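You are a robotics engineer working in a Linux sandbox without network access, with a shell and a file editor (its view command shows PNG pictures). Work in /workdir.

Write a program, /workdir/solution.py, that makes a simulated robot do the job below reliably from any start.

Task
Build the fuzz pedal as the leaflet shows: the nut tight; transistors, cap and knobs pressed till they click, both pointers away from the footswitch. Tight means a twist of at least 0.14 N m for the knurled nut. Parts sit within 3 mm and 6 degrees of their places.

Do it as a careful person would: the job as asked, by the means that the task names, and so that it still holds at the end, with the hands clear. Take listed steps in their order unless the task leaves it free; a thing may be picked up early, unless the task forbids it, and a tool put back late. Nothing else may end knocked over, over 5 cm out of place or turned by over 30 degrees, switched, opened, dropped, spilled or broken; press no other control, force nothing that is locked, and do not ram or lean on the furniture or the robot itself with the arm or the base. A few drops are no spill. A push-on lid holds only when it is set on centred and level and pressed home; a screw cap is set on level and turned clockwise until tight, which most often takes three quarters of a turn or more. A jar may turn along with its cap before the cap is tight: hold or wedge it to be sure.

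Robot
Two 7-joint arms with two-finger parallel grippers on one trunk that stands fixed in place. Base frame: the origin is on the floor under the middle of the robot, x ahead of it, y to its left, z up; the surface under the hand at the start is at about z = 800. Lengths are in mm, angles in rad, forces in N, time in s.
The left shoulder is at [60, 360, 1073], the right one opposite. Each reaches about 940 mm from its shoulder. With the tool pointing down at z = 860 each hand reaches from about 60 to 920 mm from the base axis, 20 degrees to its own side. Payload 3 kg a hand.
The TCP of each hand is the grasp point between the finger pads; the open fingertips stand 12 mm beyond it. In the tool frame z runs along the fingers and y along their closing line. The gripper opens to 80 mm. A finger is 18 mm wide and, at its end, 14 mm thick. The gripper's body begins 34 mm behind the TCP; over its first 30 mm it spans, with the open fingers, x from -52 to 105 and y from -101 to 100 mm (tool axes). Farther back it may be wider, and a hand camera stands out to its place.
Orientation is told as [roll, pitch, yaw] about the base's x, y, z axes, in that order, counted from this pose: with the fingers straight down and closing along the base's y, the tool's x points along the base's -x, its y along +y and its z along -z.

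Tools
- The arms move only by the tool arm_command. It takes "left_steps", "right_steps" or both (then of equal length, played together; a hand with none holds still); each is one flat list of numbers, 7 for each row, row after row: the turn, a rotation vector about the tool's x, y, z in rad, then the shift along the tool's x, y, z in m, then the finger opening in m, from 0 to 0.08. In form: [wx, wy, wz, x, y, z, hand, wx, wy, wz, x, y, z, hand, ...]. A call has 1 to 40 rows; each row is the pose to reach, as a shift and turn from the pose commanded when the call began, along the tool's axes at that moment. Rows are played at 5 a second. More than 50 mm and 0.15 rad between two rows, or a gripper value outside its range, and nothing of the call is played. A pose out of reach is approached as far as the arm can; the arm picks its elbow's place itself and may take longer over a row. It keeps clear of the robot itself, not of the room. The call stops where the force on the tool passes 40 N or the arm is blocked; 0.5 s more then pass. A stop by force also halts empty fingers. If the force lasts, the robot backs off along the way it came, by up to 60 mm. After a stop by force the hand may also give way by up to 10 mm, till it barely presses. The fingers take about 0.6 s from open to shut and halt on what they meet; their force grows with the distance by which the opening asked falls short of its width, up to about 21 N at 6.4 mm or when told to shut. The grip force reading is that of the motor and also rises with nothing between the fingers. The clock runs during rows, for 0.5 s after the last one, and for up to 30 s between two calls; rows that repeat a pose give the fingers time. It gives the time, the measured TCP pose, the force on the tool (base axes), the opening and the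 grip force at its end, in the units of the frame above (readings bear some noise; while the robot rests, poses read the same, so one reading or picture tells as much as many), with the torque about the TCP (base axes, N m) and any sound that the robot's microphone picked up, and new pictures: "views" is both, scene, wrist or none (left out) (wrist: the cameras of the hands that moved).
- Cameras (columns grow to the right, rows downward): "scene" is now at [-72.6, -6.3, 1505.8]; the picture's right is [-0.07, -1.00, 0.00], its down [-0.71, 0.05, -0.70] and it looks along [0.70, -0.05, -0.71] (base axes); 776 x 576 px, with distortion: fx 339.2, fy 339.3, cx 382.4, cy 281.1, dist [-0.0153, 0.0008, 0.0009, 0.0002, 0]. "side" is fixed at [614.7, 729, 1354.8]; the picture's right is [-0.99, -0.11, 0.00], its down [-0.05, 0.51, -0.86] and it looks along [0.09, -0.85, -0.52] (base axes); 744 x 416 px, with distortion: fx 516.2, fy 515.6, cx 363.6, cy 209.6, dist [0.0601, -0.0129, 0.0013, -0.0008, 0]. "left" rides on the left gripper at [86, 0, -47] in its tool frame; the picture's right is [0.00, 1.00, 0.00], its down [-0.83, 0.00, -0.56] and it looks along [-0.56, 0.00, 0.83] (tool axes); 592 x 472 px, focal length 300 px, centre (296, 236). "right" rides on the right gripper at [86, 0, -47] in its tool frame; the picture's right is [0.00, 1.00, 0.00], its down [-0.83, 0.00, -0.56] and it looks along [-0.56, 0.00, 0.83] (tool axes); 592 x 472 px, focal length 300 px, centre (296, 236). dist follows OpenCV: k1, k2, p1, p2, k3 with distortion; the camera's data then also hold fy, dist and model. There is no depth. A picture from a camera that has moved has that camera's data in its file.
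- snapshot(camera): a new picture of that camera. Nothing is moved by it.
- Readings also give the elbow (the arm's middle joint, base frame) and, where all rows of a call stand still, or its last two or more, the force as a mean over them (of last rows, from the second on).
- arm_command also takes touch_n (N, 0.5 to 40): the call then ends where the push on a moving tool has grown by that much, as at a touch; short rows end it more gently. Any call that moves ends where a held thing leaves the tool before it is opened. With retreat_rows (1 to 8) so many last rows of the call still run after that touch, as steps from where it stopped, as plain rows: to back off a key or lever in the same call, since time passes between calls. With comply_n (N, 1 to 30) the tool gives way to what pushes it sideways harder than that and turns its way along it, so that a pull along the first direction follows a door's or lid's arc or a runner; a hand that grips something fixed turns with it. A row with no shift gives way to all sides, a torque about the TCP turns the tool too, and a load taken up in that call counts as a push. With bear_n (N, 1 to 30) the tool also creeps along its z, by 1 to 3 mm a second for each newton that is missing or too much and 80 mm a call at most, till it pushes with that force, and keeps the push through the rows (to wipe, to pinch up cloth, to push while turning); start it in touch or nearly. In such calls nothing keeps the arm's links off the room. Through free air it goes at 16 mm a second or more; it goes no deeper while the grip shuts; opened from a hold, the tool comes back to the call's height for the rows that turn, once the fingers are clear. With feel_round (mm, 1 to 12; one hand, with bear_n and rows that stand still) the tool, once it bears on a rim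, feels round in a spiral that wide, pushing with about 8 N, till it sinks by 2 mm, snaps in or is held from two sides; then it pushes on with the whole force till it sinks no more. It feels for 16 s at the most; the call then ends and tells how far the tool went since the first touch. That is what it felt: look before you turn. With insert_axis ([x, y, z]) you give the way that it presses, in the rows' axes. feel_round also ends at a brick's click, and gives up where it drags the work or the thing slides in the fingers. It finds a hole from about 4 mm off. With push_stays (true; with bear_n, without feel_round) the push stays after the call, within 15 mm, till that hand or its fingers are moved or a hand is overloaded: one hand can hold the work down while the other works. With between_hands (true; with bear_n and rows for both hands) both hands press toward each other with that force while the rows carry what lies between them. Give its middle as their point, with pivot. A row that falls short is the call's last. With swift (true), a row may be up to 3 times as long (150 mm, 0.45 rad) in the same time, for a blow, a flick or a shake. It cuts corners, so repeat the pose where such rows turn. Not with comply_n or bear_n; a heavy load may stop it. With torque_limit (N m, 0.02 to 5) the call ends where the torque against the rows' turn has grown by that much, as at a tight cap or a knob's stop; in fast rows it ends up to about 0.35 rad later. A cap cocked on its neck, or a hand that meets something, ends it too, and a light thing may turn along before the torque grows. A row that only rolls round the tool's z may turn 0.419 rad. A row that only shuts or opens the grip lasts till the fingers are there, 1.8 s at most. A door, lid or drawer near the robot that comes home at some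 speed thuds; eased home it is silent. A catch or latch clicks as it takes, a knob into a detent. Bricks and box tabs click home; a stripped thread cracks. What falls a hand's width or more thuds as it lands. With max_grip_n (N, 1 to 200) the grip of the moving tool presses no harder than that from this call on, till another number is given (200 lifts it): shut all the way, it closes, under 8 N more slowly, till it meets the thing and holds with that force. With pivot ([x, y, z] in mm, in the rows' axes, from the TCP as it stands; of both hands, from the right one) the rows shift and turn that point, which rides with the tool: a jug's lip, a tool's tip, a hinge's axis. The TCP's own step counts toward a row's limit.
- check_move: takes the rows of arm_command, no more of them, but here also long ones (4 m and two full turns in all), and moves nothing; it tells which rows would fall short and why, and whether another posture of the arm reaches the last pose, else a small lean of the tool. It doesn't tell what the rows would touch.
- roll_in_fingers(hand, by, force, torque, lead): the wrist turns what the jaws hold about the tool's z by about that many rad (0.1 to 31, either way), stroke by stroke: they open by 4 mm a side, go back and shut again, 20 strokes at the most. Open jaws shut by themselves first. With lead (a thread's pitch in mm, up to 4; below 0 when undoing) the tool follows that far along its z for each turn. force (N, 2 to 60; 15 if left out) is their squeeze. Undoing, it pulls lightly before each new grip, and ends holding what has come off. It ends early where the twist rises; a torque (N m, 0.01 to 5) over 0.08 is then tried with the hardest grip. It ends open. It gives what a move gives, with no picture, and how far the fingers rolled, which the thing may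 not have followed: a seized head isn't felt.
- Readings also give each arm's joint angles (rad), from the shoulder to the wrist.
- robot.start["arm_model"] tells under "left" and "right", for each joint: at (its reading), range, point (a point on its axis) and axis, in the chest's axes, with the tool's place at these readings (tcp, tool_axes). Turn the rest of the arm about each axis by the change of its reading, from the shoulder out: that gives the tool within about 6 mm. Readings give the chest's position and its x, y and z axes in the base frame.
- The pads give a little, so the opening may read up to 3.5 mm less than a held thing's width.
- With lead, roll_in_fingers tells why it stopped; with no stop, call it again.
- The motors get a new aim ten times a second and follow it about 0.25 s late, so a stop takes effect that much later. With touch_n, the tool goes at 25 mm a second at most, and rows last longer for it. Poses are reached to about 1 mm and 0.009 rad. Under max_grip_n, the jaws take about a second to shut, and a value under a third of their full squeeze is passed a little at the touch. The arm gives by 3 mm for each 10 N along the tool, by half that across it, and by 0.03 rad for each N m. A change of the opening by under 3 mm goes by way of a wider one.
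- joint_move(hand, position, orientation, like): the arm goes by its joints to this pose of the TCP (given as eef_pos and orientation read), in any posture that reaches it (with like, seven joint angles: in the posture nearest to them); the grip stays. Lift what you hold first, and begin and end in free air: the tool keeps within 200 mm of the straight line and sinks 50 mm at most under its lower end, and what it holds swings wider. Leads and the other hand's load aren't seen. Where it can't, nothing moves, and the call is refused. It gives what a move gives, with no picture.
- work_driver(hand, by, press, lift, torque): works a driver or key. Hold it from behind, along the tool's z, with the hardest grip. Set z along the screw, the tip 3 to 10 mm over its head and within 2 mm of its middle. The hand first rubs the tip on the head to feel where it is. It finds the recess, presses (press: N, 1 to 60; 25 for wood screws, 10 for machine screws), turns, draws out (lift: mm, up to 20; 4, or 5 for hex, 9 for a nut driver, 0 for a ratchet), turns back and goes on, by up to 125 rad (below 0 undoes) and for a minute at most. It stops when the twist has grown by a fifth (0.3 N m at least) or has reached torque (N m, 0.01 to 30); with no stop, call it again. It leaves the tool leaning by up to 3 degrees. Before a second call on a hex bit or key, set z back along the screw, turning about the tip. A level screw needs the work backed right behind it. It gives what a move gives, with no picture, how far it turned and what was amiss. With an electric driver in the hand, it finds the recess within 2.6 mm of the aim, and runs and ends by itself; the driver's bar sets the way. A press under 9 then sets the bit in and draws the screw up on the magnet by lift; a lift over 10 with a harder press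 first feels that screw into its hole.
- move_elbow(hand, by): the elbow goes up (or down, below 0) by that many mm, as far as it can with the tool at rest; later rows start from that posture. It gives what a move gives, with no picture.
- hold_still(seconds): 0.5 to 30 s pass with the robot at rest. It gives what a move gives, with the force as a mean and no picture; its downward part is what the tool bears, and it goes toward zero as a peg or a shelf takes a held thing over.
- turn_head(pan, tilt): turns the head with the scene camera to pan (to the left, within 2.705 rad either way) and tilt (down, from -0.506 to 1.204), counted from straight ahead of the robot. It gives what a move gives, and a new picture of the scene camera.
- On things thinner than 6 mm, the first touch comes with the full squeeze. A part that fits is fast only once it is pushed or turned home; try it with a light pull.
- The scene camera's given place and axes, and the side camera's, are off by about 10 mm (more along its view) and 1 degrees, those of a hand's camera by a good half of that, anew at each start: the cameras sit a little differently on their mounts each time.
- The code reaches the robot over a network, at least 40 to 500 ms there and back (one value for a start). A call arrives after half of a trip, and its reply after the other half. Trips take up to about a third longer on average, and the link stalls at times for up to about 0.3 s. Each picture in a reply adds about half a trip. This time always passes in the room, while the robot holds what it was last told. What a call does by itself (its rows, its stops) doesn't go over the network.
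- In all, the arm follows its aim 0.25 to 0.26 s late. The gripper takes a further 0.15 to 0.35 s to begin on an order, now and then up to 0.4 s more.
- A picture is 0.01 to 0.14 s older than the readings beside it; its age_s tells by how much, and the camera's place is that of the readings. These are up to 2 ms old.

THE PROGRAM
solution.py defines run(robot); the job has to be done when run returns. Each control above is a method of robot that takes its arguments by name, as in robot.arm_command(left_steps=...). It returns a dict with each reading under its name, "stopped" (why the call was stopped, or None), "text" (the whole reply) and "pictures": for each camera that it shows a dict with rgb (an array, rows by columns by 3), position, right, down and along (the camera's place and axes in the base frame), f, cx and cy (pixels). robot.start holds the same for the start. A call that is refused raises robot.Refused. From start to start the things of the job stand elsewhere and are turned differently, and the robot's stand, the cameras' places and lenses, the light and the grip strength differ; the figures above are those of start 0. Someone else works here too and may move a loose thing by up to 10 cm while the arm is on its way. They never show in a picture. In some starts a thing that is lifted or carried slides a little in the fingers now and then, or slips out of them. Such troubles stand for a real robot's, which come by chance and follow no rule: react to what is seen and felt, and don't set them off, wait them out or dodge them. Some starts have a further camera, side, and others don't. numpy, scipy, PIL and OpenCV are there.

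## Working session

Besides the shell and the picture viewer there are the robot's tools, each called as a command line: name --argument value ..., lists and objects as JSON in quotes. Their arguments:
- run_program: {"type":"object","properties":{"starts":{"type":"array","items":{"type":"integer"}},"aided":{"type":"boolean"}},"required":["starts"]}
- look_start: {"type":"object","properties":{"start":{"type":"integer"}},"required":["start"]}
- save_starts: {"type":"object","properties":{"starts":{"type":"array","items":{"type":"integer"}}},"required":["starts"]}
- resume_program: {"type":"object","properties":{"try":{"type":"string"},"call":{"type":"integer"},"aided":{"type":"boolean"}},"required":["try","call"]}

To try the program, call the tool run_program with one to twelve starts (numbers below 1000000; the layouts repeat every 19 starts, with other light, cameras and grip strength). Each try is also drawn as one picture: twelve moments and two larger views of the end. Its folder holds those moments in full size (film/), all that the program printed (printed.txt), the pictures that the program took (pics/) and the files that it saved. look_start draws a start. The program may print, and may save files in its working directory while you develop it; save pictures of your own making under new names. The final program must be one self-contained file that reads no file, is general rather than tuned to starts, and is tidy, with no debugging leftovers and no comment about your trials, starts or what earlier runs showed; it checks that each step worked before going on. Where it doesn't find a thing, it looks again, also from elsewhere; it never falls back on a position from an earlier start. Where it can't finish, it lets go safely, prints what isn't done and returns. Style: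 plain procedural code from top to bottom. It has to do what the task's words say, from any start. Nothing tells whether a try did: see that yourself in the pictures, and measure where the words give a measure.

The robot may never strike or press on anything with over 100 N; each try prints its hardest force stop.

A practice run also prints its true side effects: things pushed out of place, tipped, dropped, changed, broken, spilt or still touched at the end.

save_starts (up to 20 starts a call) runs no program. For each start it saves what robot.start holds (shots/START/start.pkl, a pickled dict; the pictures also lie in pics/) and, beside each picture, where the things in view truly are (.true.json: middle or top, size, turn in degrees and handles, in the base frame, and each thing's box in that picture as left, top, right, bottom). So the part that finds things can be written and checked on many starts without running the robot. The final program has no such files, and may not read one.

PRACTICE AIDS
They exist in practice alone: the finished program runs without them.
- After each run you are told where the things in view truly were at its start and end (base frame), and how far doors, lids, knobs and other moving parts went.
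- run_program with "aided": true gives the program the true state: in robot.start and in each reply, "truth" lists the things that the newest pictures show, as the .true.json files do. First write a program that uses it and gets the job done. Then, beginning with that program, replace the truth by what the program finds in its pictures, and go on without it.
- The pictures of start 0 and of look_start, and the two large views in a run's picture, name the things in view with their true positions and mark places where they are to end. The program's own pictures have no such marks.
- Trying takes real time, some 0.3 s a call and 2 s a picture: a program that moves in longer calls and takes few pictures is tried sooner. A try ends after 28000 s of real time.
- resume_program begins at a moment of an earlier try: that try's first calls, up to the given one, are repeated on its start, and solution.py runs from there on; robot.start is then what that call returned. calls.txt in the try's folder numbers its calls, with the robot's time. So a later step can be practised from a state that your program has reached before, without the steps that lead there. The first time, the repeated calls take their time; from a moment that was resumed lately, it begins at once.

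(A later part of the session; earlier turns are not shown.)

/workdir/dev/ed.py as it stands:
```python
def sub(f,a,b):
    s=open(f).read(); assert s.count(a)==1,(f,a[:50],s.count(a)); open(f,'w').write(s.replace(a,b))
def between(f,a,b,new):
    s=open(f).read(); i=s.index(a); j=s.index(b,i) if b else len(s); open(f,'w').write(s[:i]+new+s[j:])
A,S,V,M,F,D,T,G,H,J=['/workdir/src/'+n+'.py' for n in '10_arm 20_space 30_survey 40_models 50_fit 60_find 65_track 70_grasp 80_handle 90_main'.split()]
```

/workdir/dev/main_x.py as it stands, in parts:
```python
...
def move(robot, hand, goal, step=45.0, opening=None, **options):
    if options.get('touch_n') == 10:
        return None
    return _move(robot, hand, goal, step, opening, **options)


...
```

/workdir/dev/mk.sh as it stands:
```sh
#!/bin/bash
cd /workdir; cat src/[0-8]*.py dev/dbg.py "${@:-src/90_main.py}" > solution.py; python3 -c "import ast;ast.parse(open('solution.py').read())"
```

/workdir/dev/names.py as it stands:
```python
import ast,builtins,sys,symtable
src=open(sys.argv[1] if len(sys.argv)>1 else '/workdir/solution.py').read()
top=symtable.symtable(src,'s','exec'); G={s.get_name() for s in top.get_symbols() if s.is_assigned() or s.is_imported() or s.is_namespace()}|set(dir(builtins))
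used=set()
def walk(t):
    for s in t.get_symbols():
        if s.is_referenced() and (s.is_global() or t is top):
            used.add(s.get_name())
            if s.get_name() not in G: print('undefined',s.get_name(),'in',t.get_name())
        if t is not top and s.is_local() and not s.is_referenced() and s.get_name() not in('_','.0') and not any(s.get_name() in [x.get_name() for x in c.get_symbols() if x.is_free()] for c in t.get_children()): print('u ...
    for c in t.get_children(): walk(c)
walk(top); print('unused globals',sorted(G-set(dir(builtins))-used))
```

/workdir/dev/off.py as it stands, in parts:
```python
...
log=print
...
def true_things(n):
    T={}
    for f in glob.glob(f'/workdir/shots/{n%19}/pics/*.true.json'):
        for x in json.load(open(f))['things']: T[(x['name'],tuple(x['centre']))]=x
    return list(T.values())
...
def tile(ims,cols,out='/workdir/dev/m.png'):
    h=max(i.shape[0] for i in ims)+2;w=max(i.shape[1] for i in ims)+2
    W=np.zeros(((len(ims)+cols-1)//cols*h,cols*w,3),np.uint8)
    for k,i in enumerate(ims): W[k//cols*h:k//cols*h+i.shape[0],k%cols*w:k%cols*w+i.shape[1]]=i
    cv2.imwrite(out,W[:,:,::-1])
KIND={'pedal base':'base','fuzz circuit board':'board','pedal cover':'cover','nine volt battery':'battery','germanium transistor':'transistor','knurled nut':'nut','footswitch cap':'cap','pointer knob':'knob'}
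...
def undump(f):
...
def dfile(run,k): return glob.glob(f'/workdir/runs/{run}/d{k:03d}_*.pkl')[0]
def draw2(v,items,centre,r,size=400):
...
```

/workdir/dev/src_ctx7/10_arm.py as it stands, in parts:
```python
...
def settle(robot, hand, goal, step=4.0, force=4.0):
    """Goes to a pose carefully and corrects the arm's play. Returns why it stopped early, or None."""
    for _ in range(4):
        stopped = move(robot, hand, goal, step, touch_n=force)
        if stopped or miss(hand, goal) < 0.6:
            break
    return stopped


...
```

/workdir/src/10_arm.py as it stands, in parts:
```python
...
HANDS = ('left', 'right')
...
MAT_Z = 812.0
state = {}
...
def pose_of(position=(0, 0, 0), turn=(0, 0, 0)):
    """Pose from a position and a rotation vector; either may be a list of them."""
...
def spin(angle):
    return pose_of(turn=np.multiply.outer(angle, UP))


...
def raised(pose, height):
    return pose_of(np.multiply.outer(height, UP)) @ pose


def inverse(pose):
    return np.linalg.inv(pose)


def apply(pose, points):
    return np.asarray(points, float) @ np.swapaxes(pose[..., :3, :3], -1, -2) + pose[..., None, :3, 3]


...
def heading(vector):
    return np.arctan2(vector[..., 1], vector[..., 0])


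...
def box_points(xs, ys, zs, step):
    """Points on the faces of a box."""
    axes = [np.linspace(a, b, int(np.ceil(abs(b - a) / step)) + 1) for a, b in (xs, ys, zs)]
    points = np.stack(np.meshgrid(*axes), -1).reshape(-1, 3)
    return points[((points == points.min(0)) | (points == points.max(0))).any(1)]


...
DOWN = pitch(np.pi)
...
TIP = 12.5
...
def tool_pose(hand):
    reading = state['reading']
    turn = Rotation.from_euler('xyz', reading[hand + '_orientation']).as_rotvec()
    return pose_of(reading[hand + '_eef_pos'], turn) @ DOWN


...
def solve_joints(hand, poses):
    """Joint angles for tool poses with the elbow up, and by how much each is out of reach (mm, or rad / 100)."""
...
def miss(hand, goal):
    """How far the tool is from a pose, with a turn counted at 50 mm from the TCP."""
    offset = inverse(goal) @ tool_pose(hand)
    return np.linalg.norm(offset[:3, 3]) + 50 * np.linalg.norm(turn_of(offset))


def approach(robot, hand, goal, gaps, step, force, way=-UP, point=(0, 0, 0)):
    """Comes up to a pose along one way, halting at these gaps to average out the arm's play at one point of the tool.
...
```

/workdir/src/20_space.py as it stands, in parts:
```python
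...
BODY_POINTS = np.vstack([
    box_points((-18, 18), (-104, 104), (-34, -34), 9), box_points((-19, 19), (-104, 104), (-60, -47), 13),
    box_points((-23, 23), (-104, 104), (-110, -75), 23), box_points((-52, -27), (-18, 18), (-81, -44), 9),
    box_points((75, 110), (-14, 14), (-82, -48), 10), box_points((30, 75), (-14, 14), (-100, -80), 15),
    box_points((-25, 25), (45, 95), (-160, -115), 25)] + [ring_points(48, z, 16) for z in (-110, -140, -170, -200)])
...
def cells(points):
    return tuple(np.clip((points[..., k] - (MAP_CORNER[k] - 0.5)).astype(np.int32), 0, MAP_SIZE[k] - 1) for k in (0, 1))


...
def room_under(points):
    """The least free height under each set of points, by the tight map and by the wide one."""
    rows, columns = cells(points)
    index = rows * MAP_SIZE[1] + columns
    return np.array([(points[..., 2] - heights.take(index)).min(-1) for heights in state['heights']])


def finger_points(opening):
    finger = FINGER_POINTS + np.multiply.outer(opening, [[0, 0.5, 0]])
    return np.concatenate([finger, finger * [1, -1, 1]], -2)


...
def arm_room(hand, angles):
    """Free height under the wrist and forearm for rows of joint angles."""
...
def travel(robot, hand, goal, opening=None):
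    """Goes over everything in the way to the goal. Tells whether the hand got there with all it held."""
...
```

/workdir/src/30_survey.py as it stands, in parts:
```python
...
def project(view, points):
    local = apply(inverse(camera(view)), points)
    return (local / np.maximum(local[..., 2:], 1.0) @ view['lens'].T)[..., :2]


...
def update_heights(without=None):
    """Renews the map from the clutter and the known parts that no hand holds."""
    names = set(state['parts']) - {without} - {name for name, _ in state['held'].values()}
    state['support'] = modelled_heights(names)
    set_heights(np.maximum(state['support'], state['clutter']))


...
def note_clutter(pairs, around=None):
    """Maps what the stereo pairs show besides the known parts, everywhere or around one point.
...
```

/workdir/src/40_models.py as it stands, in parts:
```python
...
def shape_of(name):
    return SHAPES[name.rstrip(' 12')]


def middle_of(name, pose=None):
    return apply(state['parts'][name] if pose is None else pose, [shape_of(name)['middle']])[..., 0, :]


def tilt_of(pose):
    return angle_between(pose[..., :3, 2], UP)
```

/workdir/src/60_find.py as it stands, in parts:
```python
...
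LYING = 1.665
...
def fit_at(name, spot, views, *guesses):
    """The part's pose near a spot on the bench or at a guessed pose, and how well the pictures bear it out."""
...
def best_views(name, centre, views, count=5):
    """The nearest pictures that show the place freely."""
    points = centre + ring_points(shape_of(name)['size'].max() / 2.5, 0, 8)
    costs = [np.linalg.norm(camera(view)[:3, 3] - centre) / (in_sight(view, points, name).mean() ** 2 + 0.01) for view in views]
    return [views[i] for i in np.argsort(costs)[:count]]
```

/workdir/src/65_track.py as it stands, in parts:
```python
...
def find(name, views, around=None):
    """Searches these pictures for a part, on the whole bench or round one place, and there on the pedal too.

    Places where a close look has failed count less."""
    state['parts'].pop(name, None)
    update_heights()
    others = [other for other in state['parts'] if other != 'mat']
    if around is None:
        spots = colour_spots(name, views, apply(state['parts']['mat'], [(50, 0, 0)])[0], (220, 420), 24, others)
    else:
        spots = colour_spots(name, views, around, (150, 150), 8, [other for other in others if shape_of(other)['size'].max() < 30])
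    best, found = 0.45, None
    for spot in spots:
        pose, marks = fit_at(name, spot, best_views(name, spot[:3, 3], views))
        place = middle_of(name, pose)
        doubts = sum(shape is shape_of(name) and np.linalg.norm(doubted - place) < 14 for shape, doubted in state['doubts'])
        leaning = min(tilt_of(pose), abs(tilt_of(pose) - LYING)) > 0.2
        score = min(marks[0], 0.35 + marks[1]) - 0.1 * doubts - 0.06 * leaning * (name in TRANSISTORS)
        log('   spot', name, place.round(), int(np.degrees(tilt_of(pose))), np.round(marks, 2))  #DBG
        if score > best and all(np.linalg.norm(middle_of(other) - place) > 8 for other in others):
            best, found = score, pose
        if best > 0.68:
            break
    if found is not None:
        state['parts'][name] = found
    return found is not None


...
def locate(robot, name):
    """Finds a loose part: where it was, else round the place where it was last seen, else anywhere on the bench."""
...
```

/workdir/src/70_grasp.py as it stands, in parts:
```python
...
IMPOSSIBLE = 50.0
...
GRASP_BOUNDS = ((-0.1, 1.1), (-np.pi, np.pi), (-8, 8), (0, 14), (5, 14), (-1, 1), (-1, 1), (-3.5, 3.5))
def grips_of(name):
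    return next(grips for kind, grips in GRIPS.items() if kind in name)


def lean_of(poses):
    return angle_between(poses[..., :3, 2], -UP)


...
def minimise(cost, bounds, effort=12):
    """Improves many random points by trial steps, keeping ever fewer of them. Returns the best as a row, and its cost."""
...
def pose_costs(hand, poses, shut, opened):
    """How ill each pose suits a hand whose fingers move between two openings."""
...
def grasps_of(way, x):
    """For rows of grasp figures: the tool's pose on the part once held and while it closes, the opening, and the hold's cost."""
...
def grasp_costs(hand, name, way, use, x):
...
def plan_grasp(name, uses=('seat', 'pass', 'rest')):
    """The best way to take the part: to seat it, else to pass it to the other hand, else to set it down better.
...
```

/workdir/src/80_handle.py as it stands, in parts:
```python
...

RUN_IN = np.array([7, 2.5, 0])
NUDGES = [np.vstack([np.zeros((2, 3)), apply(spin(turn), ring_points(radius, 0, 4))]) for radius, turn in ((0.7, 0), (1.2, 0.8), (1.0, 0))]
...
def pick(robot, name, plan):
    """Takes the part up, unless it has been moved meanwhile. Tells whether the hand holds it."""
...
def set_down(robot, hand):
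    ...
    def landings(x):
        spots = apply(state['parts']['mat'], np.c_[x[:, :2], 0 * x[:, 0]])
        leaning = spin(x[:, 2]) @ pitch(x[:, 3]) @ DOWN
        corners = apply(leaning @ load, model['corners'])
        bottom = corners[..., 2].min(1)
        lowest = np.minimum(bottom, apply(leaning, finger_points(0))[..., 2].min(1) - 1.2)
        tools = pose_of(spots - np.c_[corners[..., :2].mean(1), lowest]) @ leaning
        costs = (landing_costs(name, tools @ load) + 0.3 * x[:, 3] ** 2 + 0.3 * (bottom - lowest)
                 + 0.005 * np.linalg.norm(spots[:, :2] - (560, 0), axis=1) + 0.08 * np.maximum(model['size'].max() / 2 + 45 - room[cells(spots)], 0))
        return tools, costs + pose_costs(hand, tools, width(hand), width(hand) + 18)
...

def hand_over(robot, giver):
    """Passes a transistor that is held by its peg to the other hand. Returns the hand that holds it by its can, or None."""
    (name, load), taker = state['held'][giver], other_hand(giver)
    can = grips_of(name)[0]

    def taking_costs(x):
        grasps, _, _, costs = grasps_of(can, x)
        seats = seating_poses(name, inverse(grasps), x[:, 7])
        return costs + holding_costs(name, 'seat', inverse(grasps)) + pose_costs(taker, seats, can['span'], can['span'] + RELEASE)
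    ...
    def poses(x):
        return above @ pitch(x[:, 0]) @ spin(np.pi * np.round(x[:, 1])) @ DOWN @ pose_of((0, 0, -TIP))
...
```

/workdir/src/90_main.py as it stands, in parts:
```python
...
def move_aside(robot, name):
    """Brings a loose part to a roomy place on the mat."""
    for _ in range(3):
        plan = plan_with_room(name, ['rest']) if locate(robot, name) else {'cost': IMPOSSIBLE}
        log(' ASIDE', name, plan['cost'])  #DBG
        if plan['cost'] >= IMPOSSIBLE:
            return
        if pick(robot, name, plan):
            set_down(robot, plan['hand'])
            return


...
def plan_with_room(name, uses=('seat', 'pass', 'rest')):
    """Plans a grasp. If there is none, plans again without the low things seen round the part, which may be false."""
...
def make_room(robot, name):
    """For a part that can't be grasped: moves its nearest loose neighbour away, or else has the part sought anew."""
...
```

```bash
cd /workdir; cat > /tmp/e5.py <<'E'
exec(open('/workdir/dev/ed.py').read())
between(T,"    best, found = 0.45, None","    if found is not None:",'''    best, found = 0.45, None
    for rank, spot in enumerate(spots):
        pose, marks = fit_at(name, spot, best_views(name, spot[:3, 3], views))
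        place = middle_of(name, pose)
        doubts = sum(shape is shape_of(name) and np.linalg.norm(doubted - place) < 14 for shape, doubted in state['doubts'])
        leaning = min(tilt_of(pose), abs(tilt_of(pose) - LYING)) > 0.2
        remote = max(np.linalg.norm(place - middle_of('mat')) - 320, 0)
        score = min(marks[0], 0.35 + marks[1]) - 0.1 * doubts - 0.06 * leaning - 0.001 * remote
        log('   spot', name, place.round(), int(np.degrees(tilt_of(pose))), np.round(marks, 2))  #DBG
        if score > best and all(np.linalg.norm(middle_of(other) - place) > 8 for other in others):
            best, found = score, pose
        if best > 0.68 - 0.005 * rank:
            break
''')
sub(T,"Places where a close look has failed count less.","Places far from the mat or where a close look has failed count less, and so do leaning poses.")
sub(T,"best, found = 0.45, None","best, found = 0.42, None")
E
python3 /tmp/e5.py; dev/mk.sh; cat > dev/t_x.py <<'E'
exec(open('/workdir/dev/off.py').read())
R=[]
for n in range(19):
    T=true_things(n); b=[t for t in T if t['name']=='pedal base'][0]['centre']
    R+=[(round(np.hypot(*(np.array(t['centre'])-b)[:2])),n,KIND[t['name']],t['centre']) for t in T if t['name'] in KIND]
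print(sorted(R)[-8:])
E
python3 dev/t_x.py; python3 dev/names.py | tail -1
```

```text
[(287, 2, 'knob', [807.0, 234.0, 808.0]), (292, 3, 'knob', [677.0, 390.0, 808.0]), (293, 5, 'knob', [783.0, 318.0, 808.0]), (296, 8, 'knob', [604.0, 174.0, 808.0]), (300, 3, 'nut', [726.0, 400.0, 805.0]), (301, 5, 'nut', [549.0, 328.0, 805.0]), (304, 17, 'nut', [628.0, 254.0, 805.0]), (327, 16, 'nut', [798.0, 266.0, 805.0])]
unused globals ['os', 'restore', 'run']
```

```bash
cd /workdir; cat > dev/t_x.py <<'E'
exec(open('/workdir/dev/off.py').read())
exec(open('/workdir/src/90_main.py').read())
np.set_printoptions(precision=1,suppress=True,linewidth=220)
log=lambda *a:print('  ',*a)
run=sys.argv[1]; d=undump(dfile(run,1)); state['misses']=[]; state['clutter'][:]=0; note_clutter(d['pairs']); cl=state['clutter'].copy()
e=undump(dfile(run,int(sys.argv[2]))); state['misses']=[]; state['clutter']=cl; n=e['name']; state['parts'][n]=e['pose']; note_clutter(e['pairs'],middle_of(n))
for k in range(3):
    t=time.time(); p=plan_with_room(n); 
    if 'hand' not in p: print('none'); break
    g=state['parts'][n]@p['closing']; print(run,n,p['hand'],p['use'],round(p['cost'],1),p['span'],round(p['opening']),np.degrees(lean_of(g)).round(),g[:3,3],g[:3,1],round(time.time()-t)); state['misses'].append(g)
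E
export OMP_NUM_THREADS=1; (python3 dev/t_x.py 036_start204 3 > dev/o1.txt 2>&1 & python3 dev/t_x.py 036_start192 17 > dev/o2.txt 2>&1; wait); cat dev/o1.txt dev/o2.txt
```

```text
    NO PLAN transistor 2 50.0
none
036_start192 transistor 2 right rest 11.7 16 33 46.0 [ 937.7 -171.1  817.4] [-0.3 -1.  -0. ] 9
036_start192 transistor 2 right rest 14.6 16 33 45.0 [ 936.8 -170.7  817.4] [-0.3 -1.  -0. ] 9
036_start192 transistor 2 right rest 17.6 16 33 44.0 [ 936.9 -170.8  817. ] [-0.3 -1.  -0. ] 9
```

```bash
cd /workdir; cat > dev/t_x.py <<'E'
exec(open('/workdir/dev/off.py').read())
np.set_printoptions(precision=2,suppress=True,linewidth=220)
log=lambda *a:None
run=sys.argv[1]; d=undump(dfile(run,1)); state['misses']=[]; state['clutter'][:]=0; note_clutter(d['pairs']); cl=state['clutter'].copy()
e=undump(dfile(run,int(sys.argv[2]))); state['misses']=[]; state['clutter']=cl; name=e['name']; state['parts'][name]=P=e['pose']; note_clutter(e['pairs'],middle_of(name))
update_heights(without=name); c=middle_of(name); i,j=cells(c)
Hh=np.maximum(state['clutter'],state['support'])[i-420:i+120,j-200:j+200][::-1,::-1]
im=cv2.applyColorMap(np.uint8(np.clip(np.sqrt((Hh-800).clip(0))*15,0,255)),cv2.COLORMAP_TURBO)[:,:,::-1].copy(); cv2.circle(im,(200,120),8,(255,255,255),1)
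v=max(d['views'][6:12],key=lambda v:-np.linalg.norm(project(v,[c])[0]-[296,236]))
tile([im,draw2(v,[],c,200,540),draw2(e['views'][0],[],c,60,400)],3)
print(np.degrees(heading(P[:3,2])))
for way in grips_of(name):
  for use in way['uses'][-1:]:
    hand='right'
    x,c=minimise(lambda x: grasp_costs(hand,name,way,use,x),GRASP_BOUNDS,20)
    g,cl,op,hc=grasps_of(way,x); pk=P@cl; ang,bey=solve_joints(hand,pk)
    f=np.minimum(*(room_under(apply(pk,finger_points(o))) for o in (way['span'],op)))[0]; b=room_under(apply(pk,BODY_POINTS))[0]
    B=apply(pk,BODY_POINTS)[0]; k=np.argmin(B[:,2]-state['heights'][0][cells(B)])
    print(' ',way['span'],use,'cost %.1f hold %.1f lean %.0f beyond %.1f fing %.1f body %.1f arm %.1f'%(c,hc[0],np.degrees(lean_of(pk))[0],bey[0],f[0],b[0],arm_room(hand,ang)[0]),'close',pk[0,:3,1],'along',pk[0,:3,2],B[k],'q',ang[0])
E
export OMP_NUM_THREADS=1; python3 dev/t_x.py 036_start204 3
```

```text
78.50696598589096
  9.2 rest cost 91.4 hold 2.0 lean 18 beyond 14.3 fing -3.7 body 2.0 arm 41.2 close [-0.97  0.12 -0.22] along [ 0.19 -0.24 -0.95] [ 772.44 -124.24  820.52] q [ 0.3   1.41  0.    0.47 -0.32  1.17 -1.02]
  4.2 pass cost 195.9 hold 0.8 lean 10 beyond 1.3 fing 1.0 body 14.8 arm -145.9 close [-0.97  0.18 -0.17] along [ 0.16 -0.08 -0.98] [ 770.16 -146.    832.72] q [ 0.23  1.38  0.    0.51 -0.13  1.12 -1.1 ]
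  16 rest cost 85.9 hold 9.9 lean 24 beyond 1.9 fing -3.4 body 3.8 arm 51.7 close [ 0.12  0.96 -0.27] along [ 0.27 -0.29 -0.92] [ 821.51 -222.4   918.23] q [ 0.3   1.42  0.    0.47 -0.41  1.1   0.54]
```

View /workdir/dev/m.png

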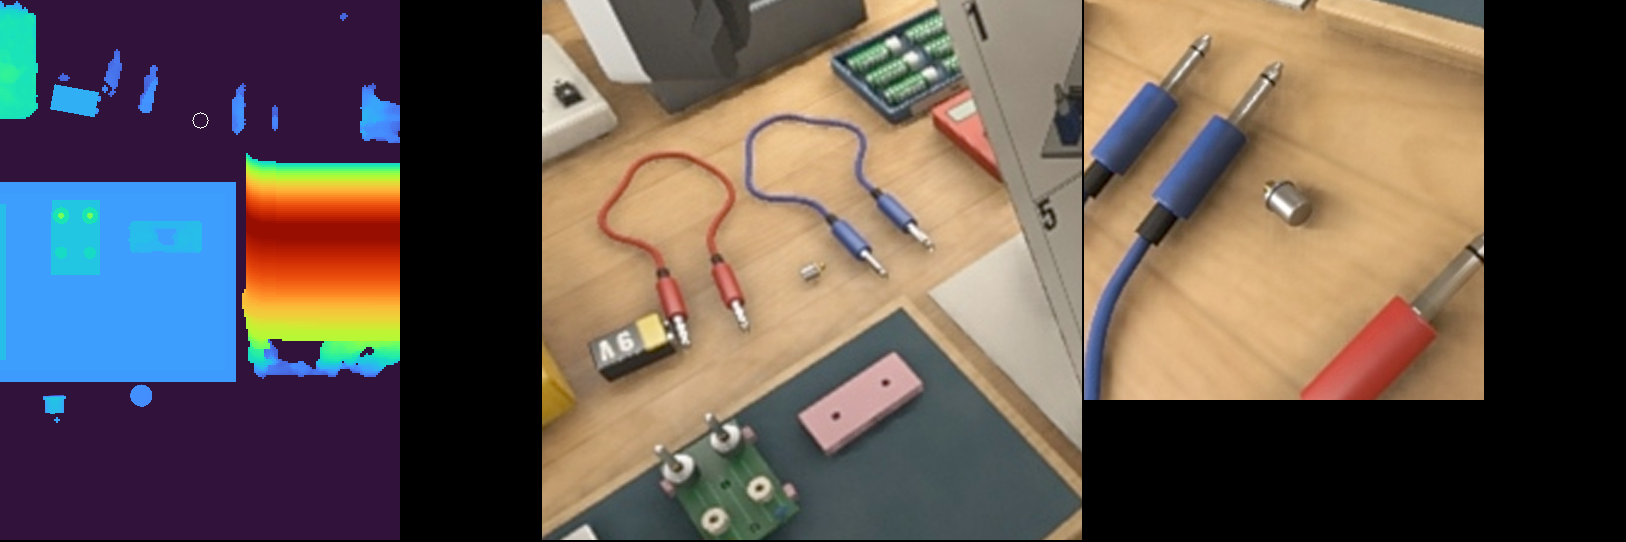

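```bash
cd /workdir; cat > /tmp/e6.py <<'E'
exec(open('/workdir/dev/ed.py').read())
sub(H,"def hand_over(robot, giver):",'''def plan_shove(name):
    """The best stroke of the shut fingers that pushes a part to a roomier and nearer place: cost, hand, first pose and shift."""
    update_heights(without=name)
    centre, corners = middle_of(name), apply(state['parts'][name], shape_of(name)['corners'])
    floor, top, radius = corners[:, 2].min(), corners[:, 2].max(), shape_of(name)['size'].max() / 2
    room = cv2.distanceTransform(np.uint8(state['heights'][0] < floor + 3), cv2.DIST_L2, 5)
    tip = box_points((-9, 9), (-14.5, 14.5), (-4.5, TIP), 2.5)

    def strokes(hand, x):
        ways, tools = spin(x[:, 0]), pose_of(turn=np.c_[x[:, 1:3], 0 * x[:, 0]]) @ spin(x[:, 3]) @ DOWN
        ahead, aside, up = np.moveaxis(apply(inverse(ways) @ tools, tip), -1, 0)
        lift = floor + 1.5 - up.min(1)
        heights = up + lift[:, None]
        weights = np.exp(ahead / 2) / (1 + np.exp(np.minimum(heights - centre[2], 30)))
        middle = np.average(aside, 1, weights)
        breadth = np.sqrt(np.average((aside - middle[:, None]) ** 2, 1, weights))
        behind = apply(inverse(ways), corners - centre)[..., 0].min(1) - 4 - np.where(heights < top + 2, ahead, -99).max(1)
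        firsts = pose_of(centre * [1, 1, 0]) @ ways @ pose_of(np.c_[behind, -middle, lift]) @ inverse(ways) @ tools
        shifts = x[:, 4:] * ways[:, :3, 0]
        costs = 0.06 * np.linalg.norm(centre + shifts - HANDY, axis=1) - 0.06 * np.linalg.norm(centre - HANDY) - 0.4 * breadth
        for share in (0, 0.5, 1):
            costs += pose_costs(hand, pose_of(share * shifts) @ firsts, 0, 0)
            costs += 0.15 * share * np.maximum(radius + 20 - room[cells(centre + share * shifts)], 0)
        return costs + 6, firsts, shifts
    plans = []
    for hand in HANDS:
        x, _ = minimise(lambda x: strokes(hand, x)[0], ((-3.5, 3.5), (-0.6, 0.6), (-0.8, 0.6), (-3.5, 3.5), (25, 55)))
        plans.append((*(figure[0] for figure in strokes(hand, x)), hand))
    update_heights()
    return min(plans, key=lambda plan: plan[0])


def shove(robot, name):
    """Pushes a part that can't be grasped where it lies. Tells whether the fingers got behind it."""
    cost, first, shift, hand = plan_shove(name)
    log(' SHOVE', name, hand, round(cost, 1), first[:3, 3].round(), first[:3, 2].round(2), shift.round())  #DBG
    if cost >= IMPOSSIBLE or not travel(robot, hand, raised(first, 32), 0):
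        return False
    approach(robot, hand, first, (20, 9, 4, 0), 1.5, 3)
    behind = miss(hand, first) < 3.5
    if behind:
        stopped = move(robot, hand, pose_of(shift) @ first, 2.5, touch_n=4)
        log('  shoved', stopped, tool_pose(hand)[:3, 3].round())  #DBG
        state['parts'][name] = pose_of((tool_pose(hand) - first)[:3, 3] * [0.9, 0.9, 0]) @ state['parts'][name]
    move(robot, hand, raised(tool_pose(hand), 35), 9)
    return behind


def hand_over(robot, giver):''')
sub(H,"cost, hand, first pose and shift.","cost, first pose, shift and hand.")
sub(H,"RUN_IN =","HANDY = np.array([560.0, 0.0, MAT_Z])\nRUN_IN =")
sub(H,"np.linalg.norm(spots[:, :2] - (560, 0), axis=1)","np.linalg.norm(spots - HANDY, axis=1)")
sub(J,"""        if plan['cost'] >= IMPOSSIBLE:
            return
        if pick(robot, name, plan):
""","""        if plan['cost'] >= IMPOSSIBLE and not shove(robot, name):
            return
        if plan['cost'] < IMPOSSIBLE and pick(robot, name, plan):
""")
sub(J,"""    for _ in range(3):
        plan = plan_with_room(name, ['rest']) if locate(robot, name) else {'cost': IMPOSSIBLE}
""","""    for _ in range(4):
        if not locate(robot, name):
            return
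        plan = plan_with_room(name, ['rest'])
""")
sub(J,"""    if plan['cost'] >= IMPOSSIBLE:
        make_room(robot, name)
""","""    if plan['cost'] >= IMPOSSIBLE and not shove(robot, name):
        make_room(robot, name)
""")
E
python3 /tmp/e6.py; dev/mk.sh; cat > dev/t_x.py <<'E'
exec(open('/workdir/dev/off.py').read())
exec(open('/workdir/src/90_main.py').read())
np.set_printoptions(precision=2,suppress=True,linewidth=220)
log=lambda *a:None
run=sys.argv[1]; d=undump(dfile(run,1)); state['misses']=[]; state['clutter'][:]=0; note_clutter(d['pairs']); cl=state['clutter'].copy()
e=undump(dfile(run,int(sys.argv[2]))); state['misses']=[]; state['clutter']=cl; n=e['name']; state['parts'][n]=P=e['pose']; note_clutter(e['pairs'],middle_of(n))
for k in range(2):
    t=time.time(); c,f,s,h=plan_shove(n); print(run,middle_of(n),h,round(c,1),f[:3,3],'along',f[:3,2],'close',f[:3,1],s,round(time.time()-t))
for yaw in (0,0.8,1.6,2.4,4):
    state['parts'][n]=pose_of(middle_of(n,P)+0.9*s)@spin(yaw)@pose_of(-middle_of(n,P))@P; p=plan_grasp(n); print('  ',yaw,p.get('use'),round(p['cost'],1),p.get('span'))
E
export OMP_NUM_THREADS=1; (python3 dev/t_x.py 036_start204 3 > dev/o1.txt 2>&1 & python3 dev/t_x.py 036_start192 17 > dev/o2.txt 2>&1; wait); cat dev/o1.txt dev/o2.txt
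```

```text
036_start204 [ 876.99 -173.83  805.39] right 8.2 [ 850.39 -160.88  818.99] along [ 0.31 -0.45 -0.84] close [-0.93 -0.33 -0.16] [ 19.15 -16.08   0.  ] 9
036_start204 [ 876.99 -173.83  805.39] right 7.5 [ 852.25 -158.57  819.11] along [ 0.29 -0.35 -0.89] close [-0.93 -0.3  -0.19] [ 18.78 -16.51   0.  ] 8
   0 None 50.0 None
   0.8 None 50.0 None
   1.6 None 50.0 None
   2.4 None 50.0 None
   4 None 50.0 None
036_start192 [ 941.31 -171.78  805.36] right 5.6 [ 939.5  -200.55  820.2 ] along [ 0.63  0.05 -0.77] close [-0.25 -0.93 -0.27] [-4.77 30.87  0.  ] 9
036_start192 [ 941.31 -171.78  805.36] right 5.5 [ 939.47 -200.47  820.26] along [ 0.64  0.05 -0.77] close [-0.25 -0.93 -0.27] [-4.9 31.8  0. ] 8
   0 rest 15.6 16
   0.8 rest 8.2 16
   1.6 None 50.0 None
   2.4 rest 19.8 9.2
   4 rest 10.0 16
```

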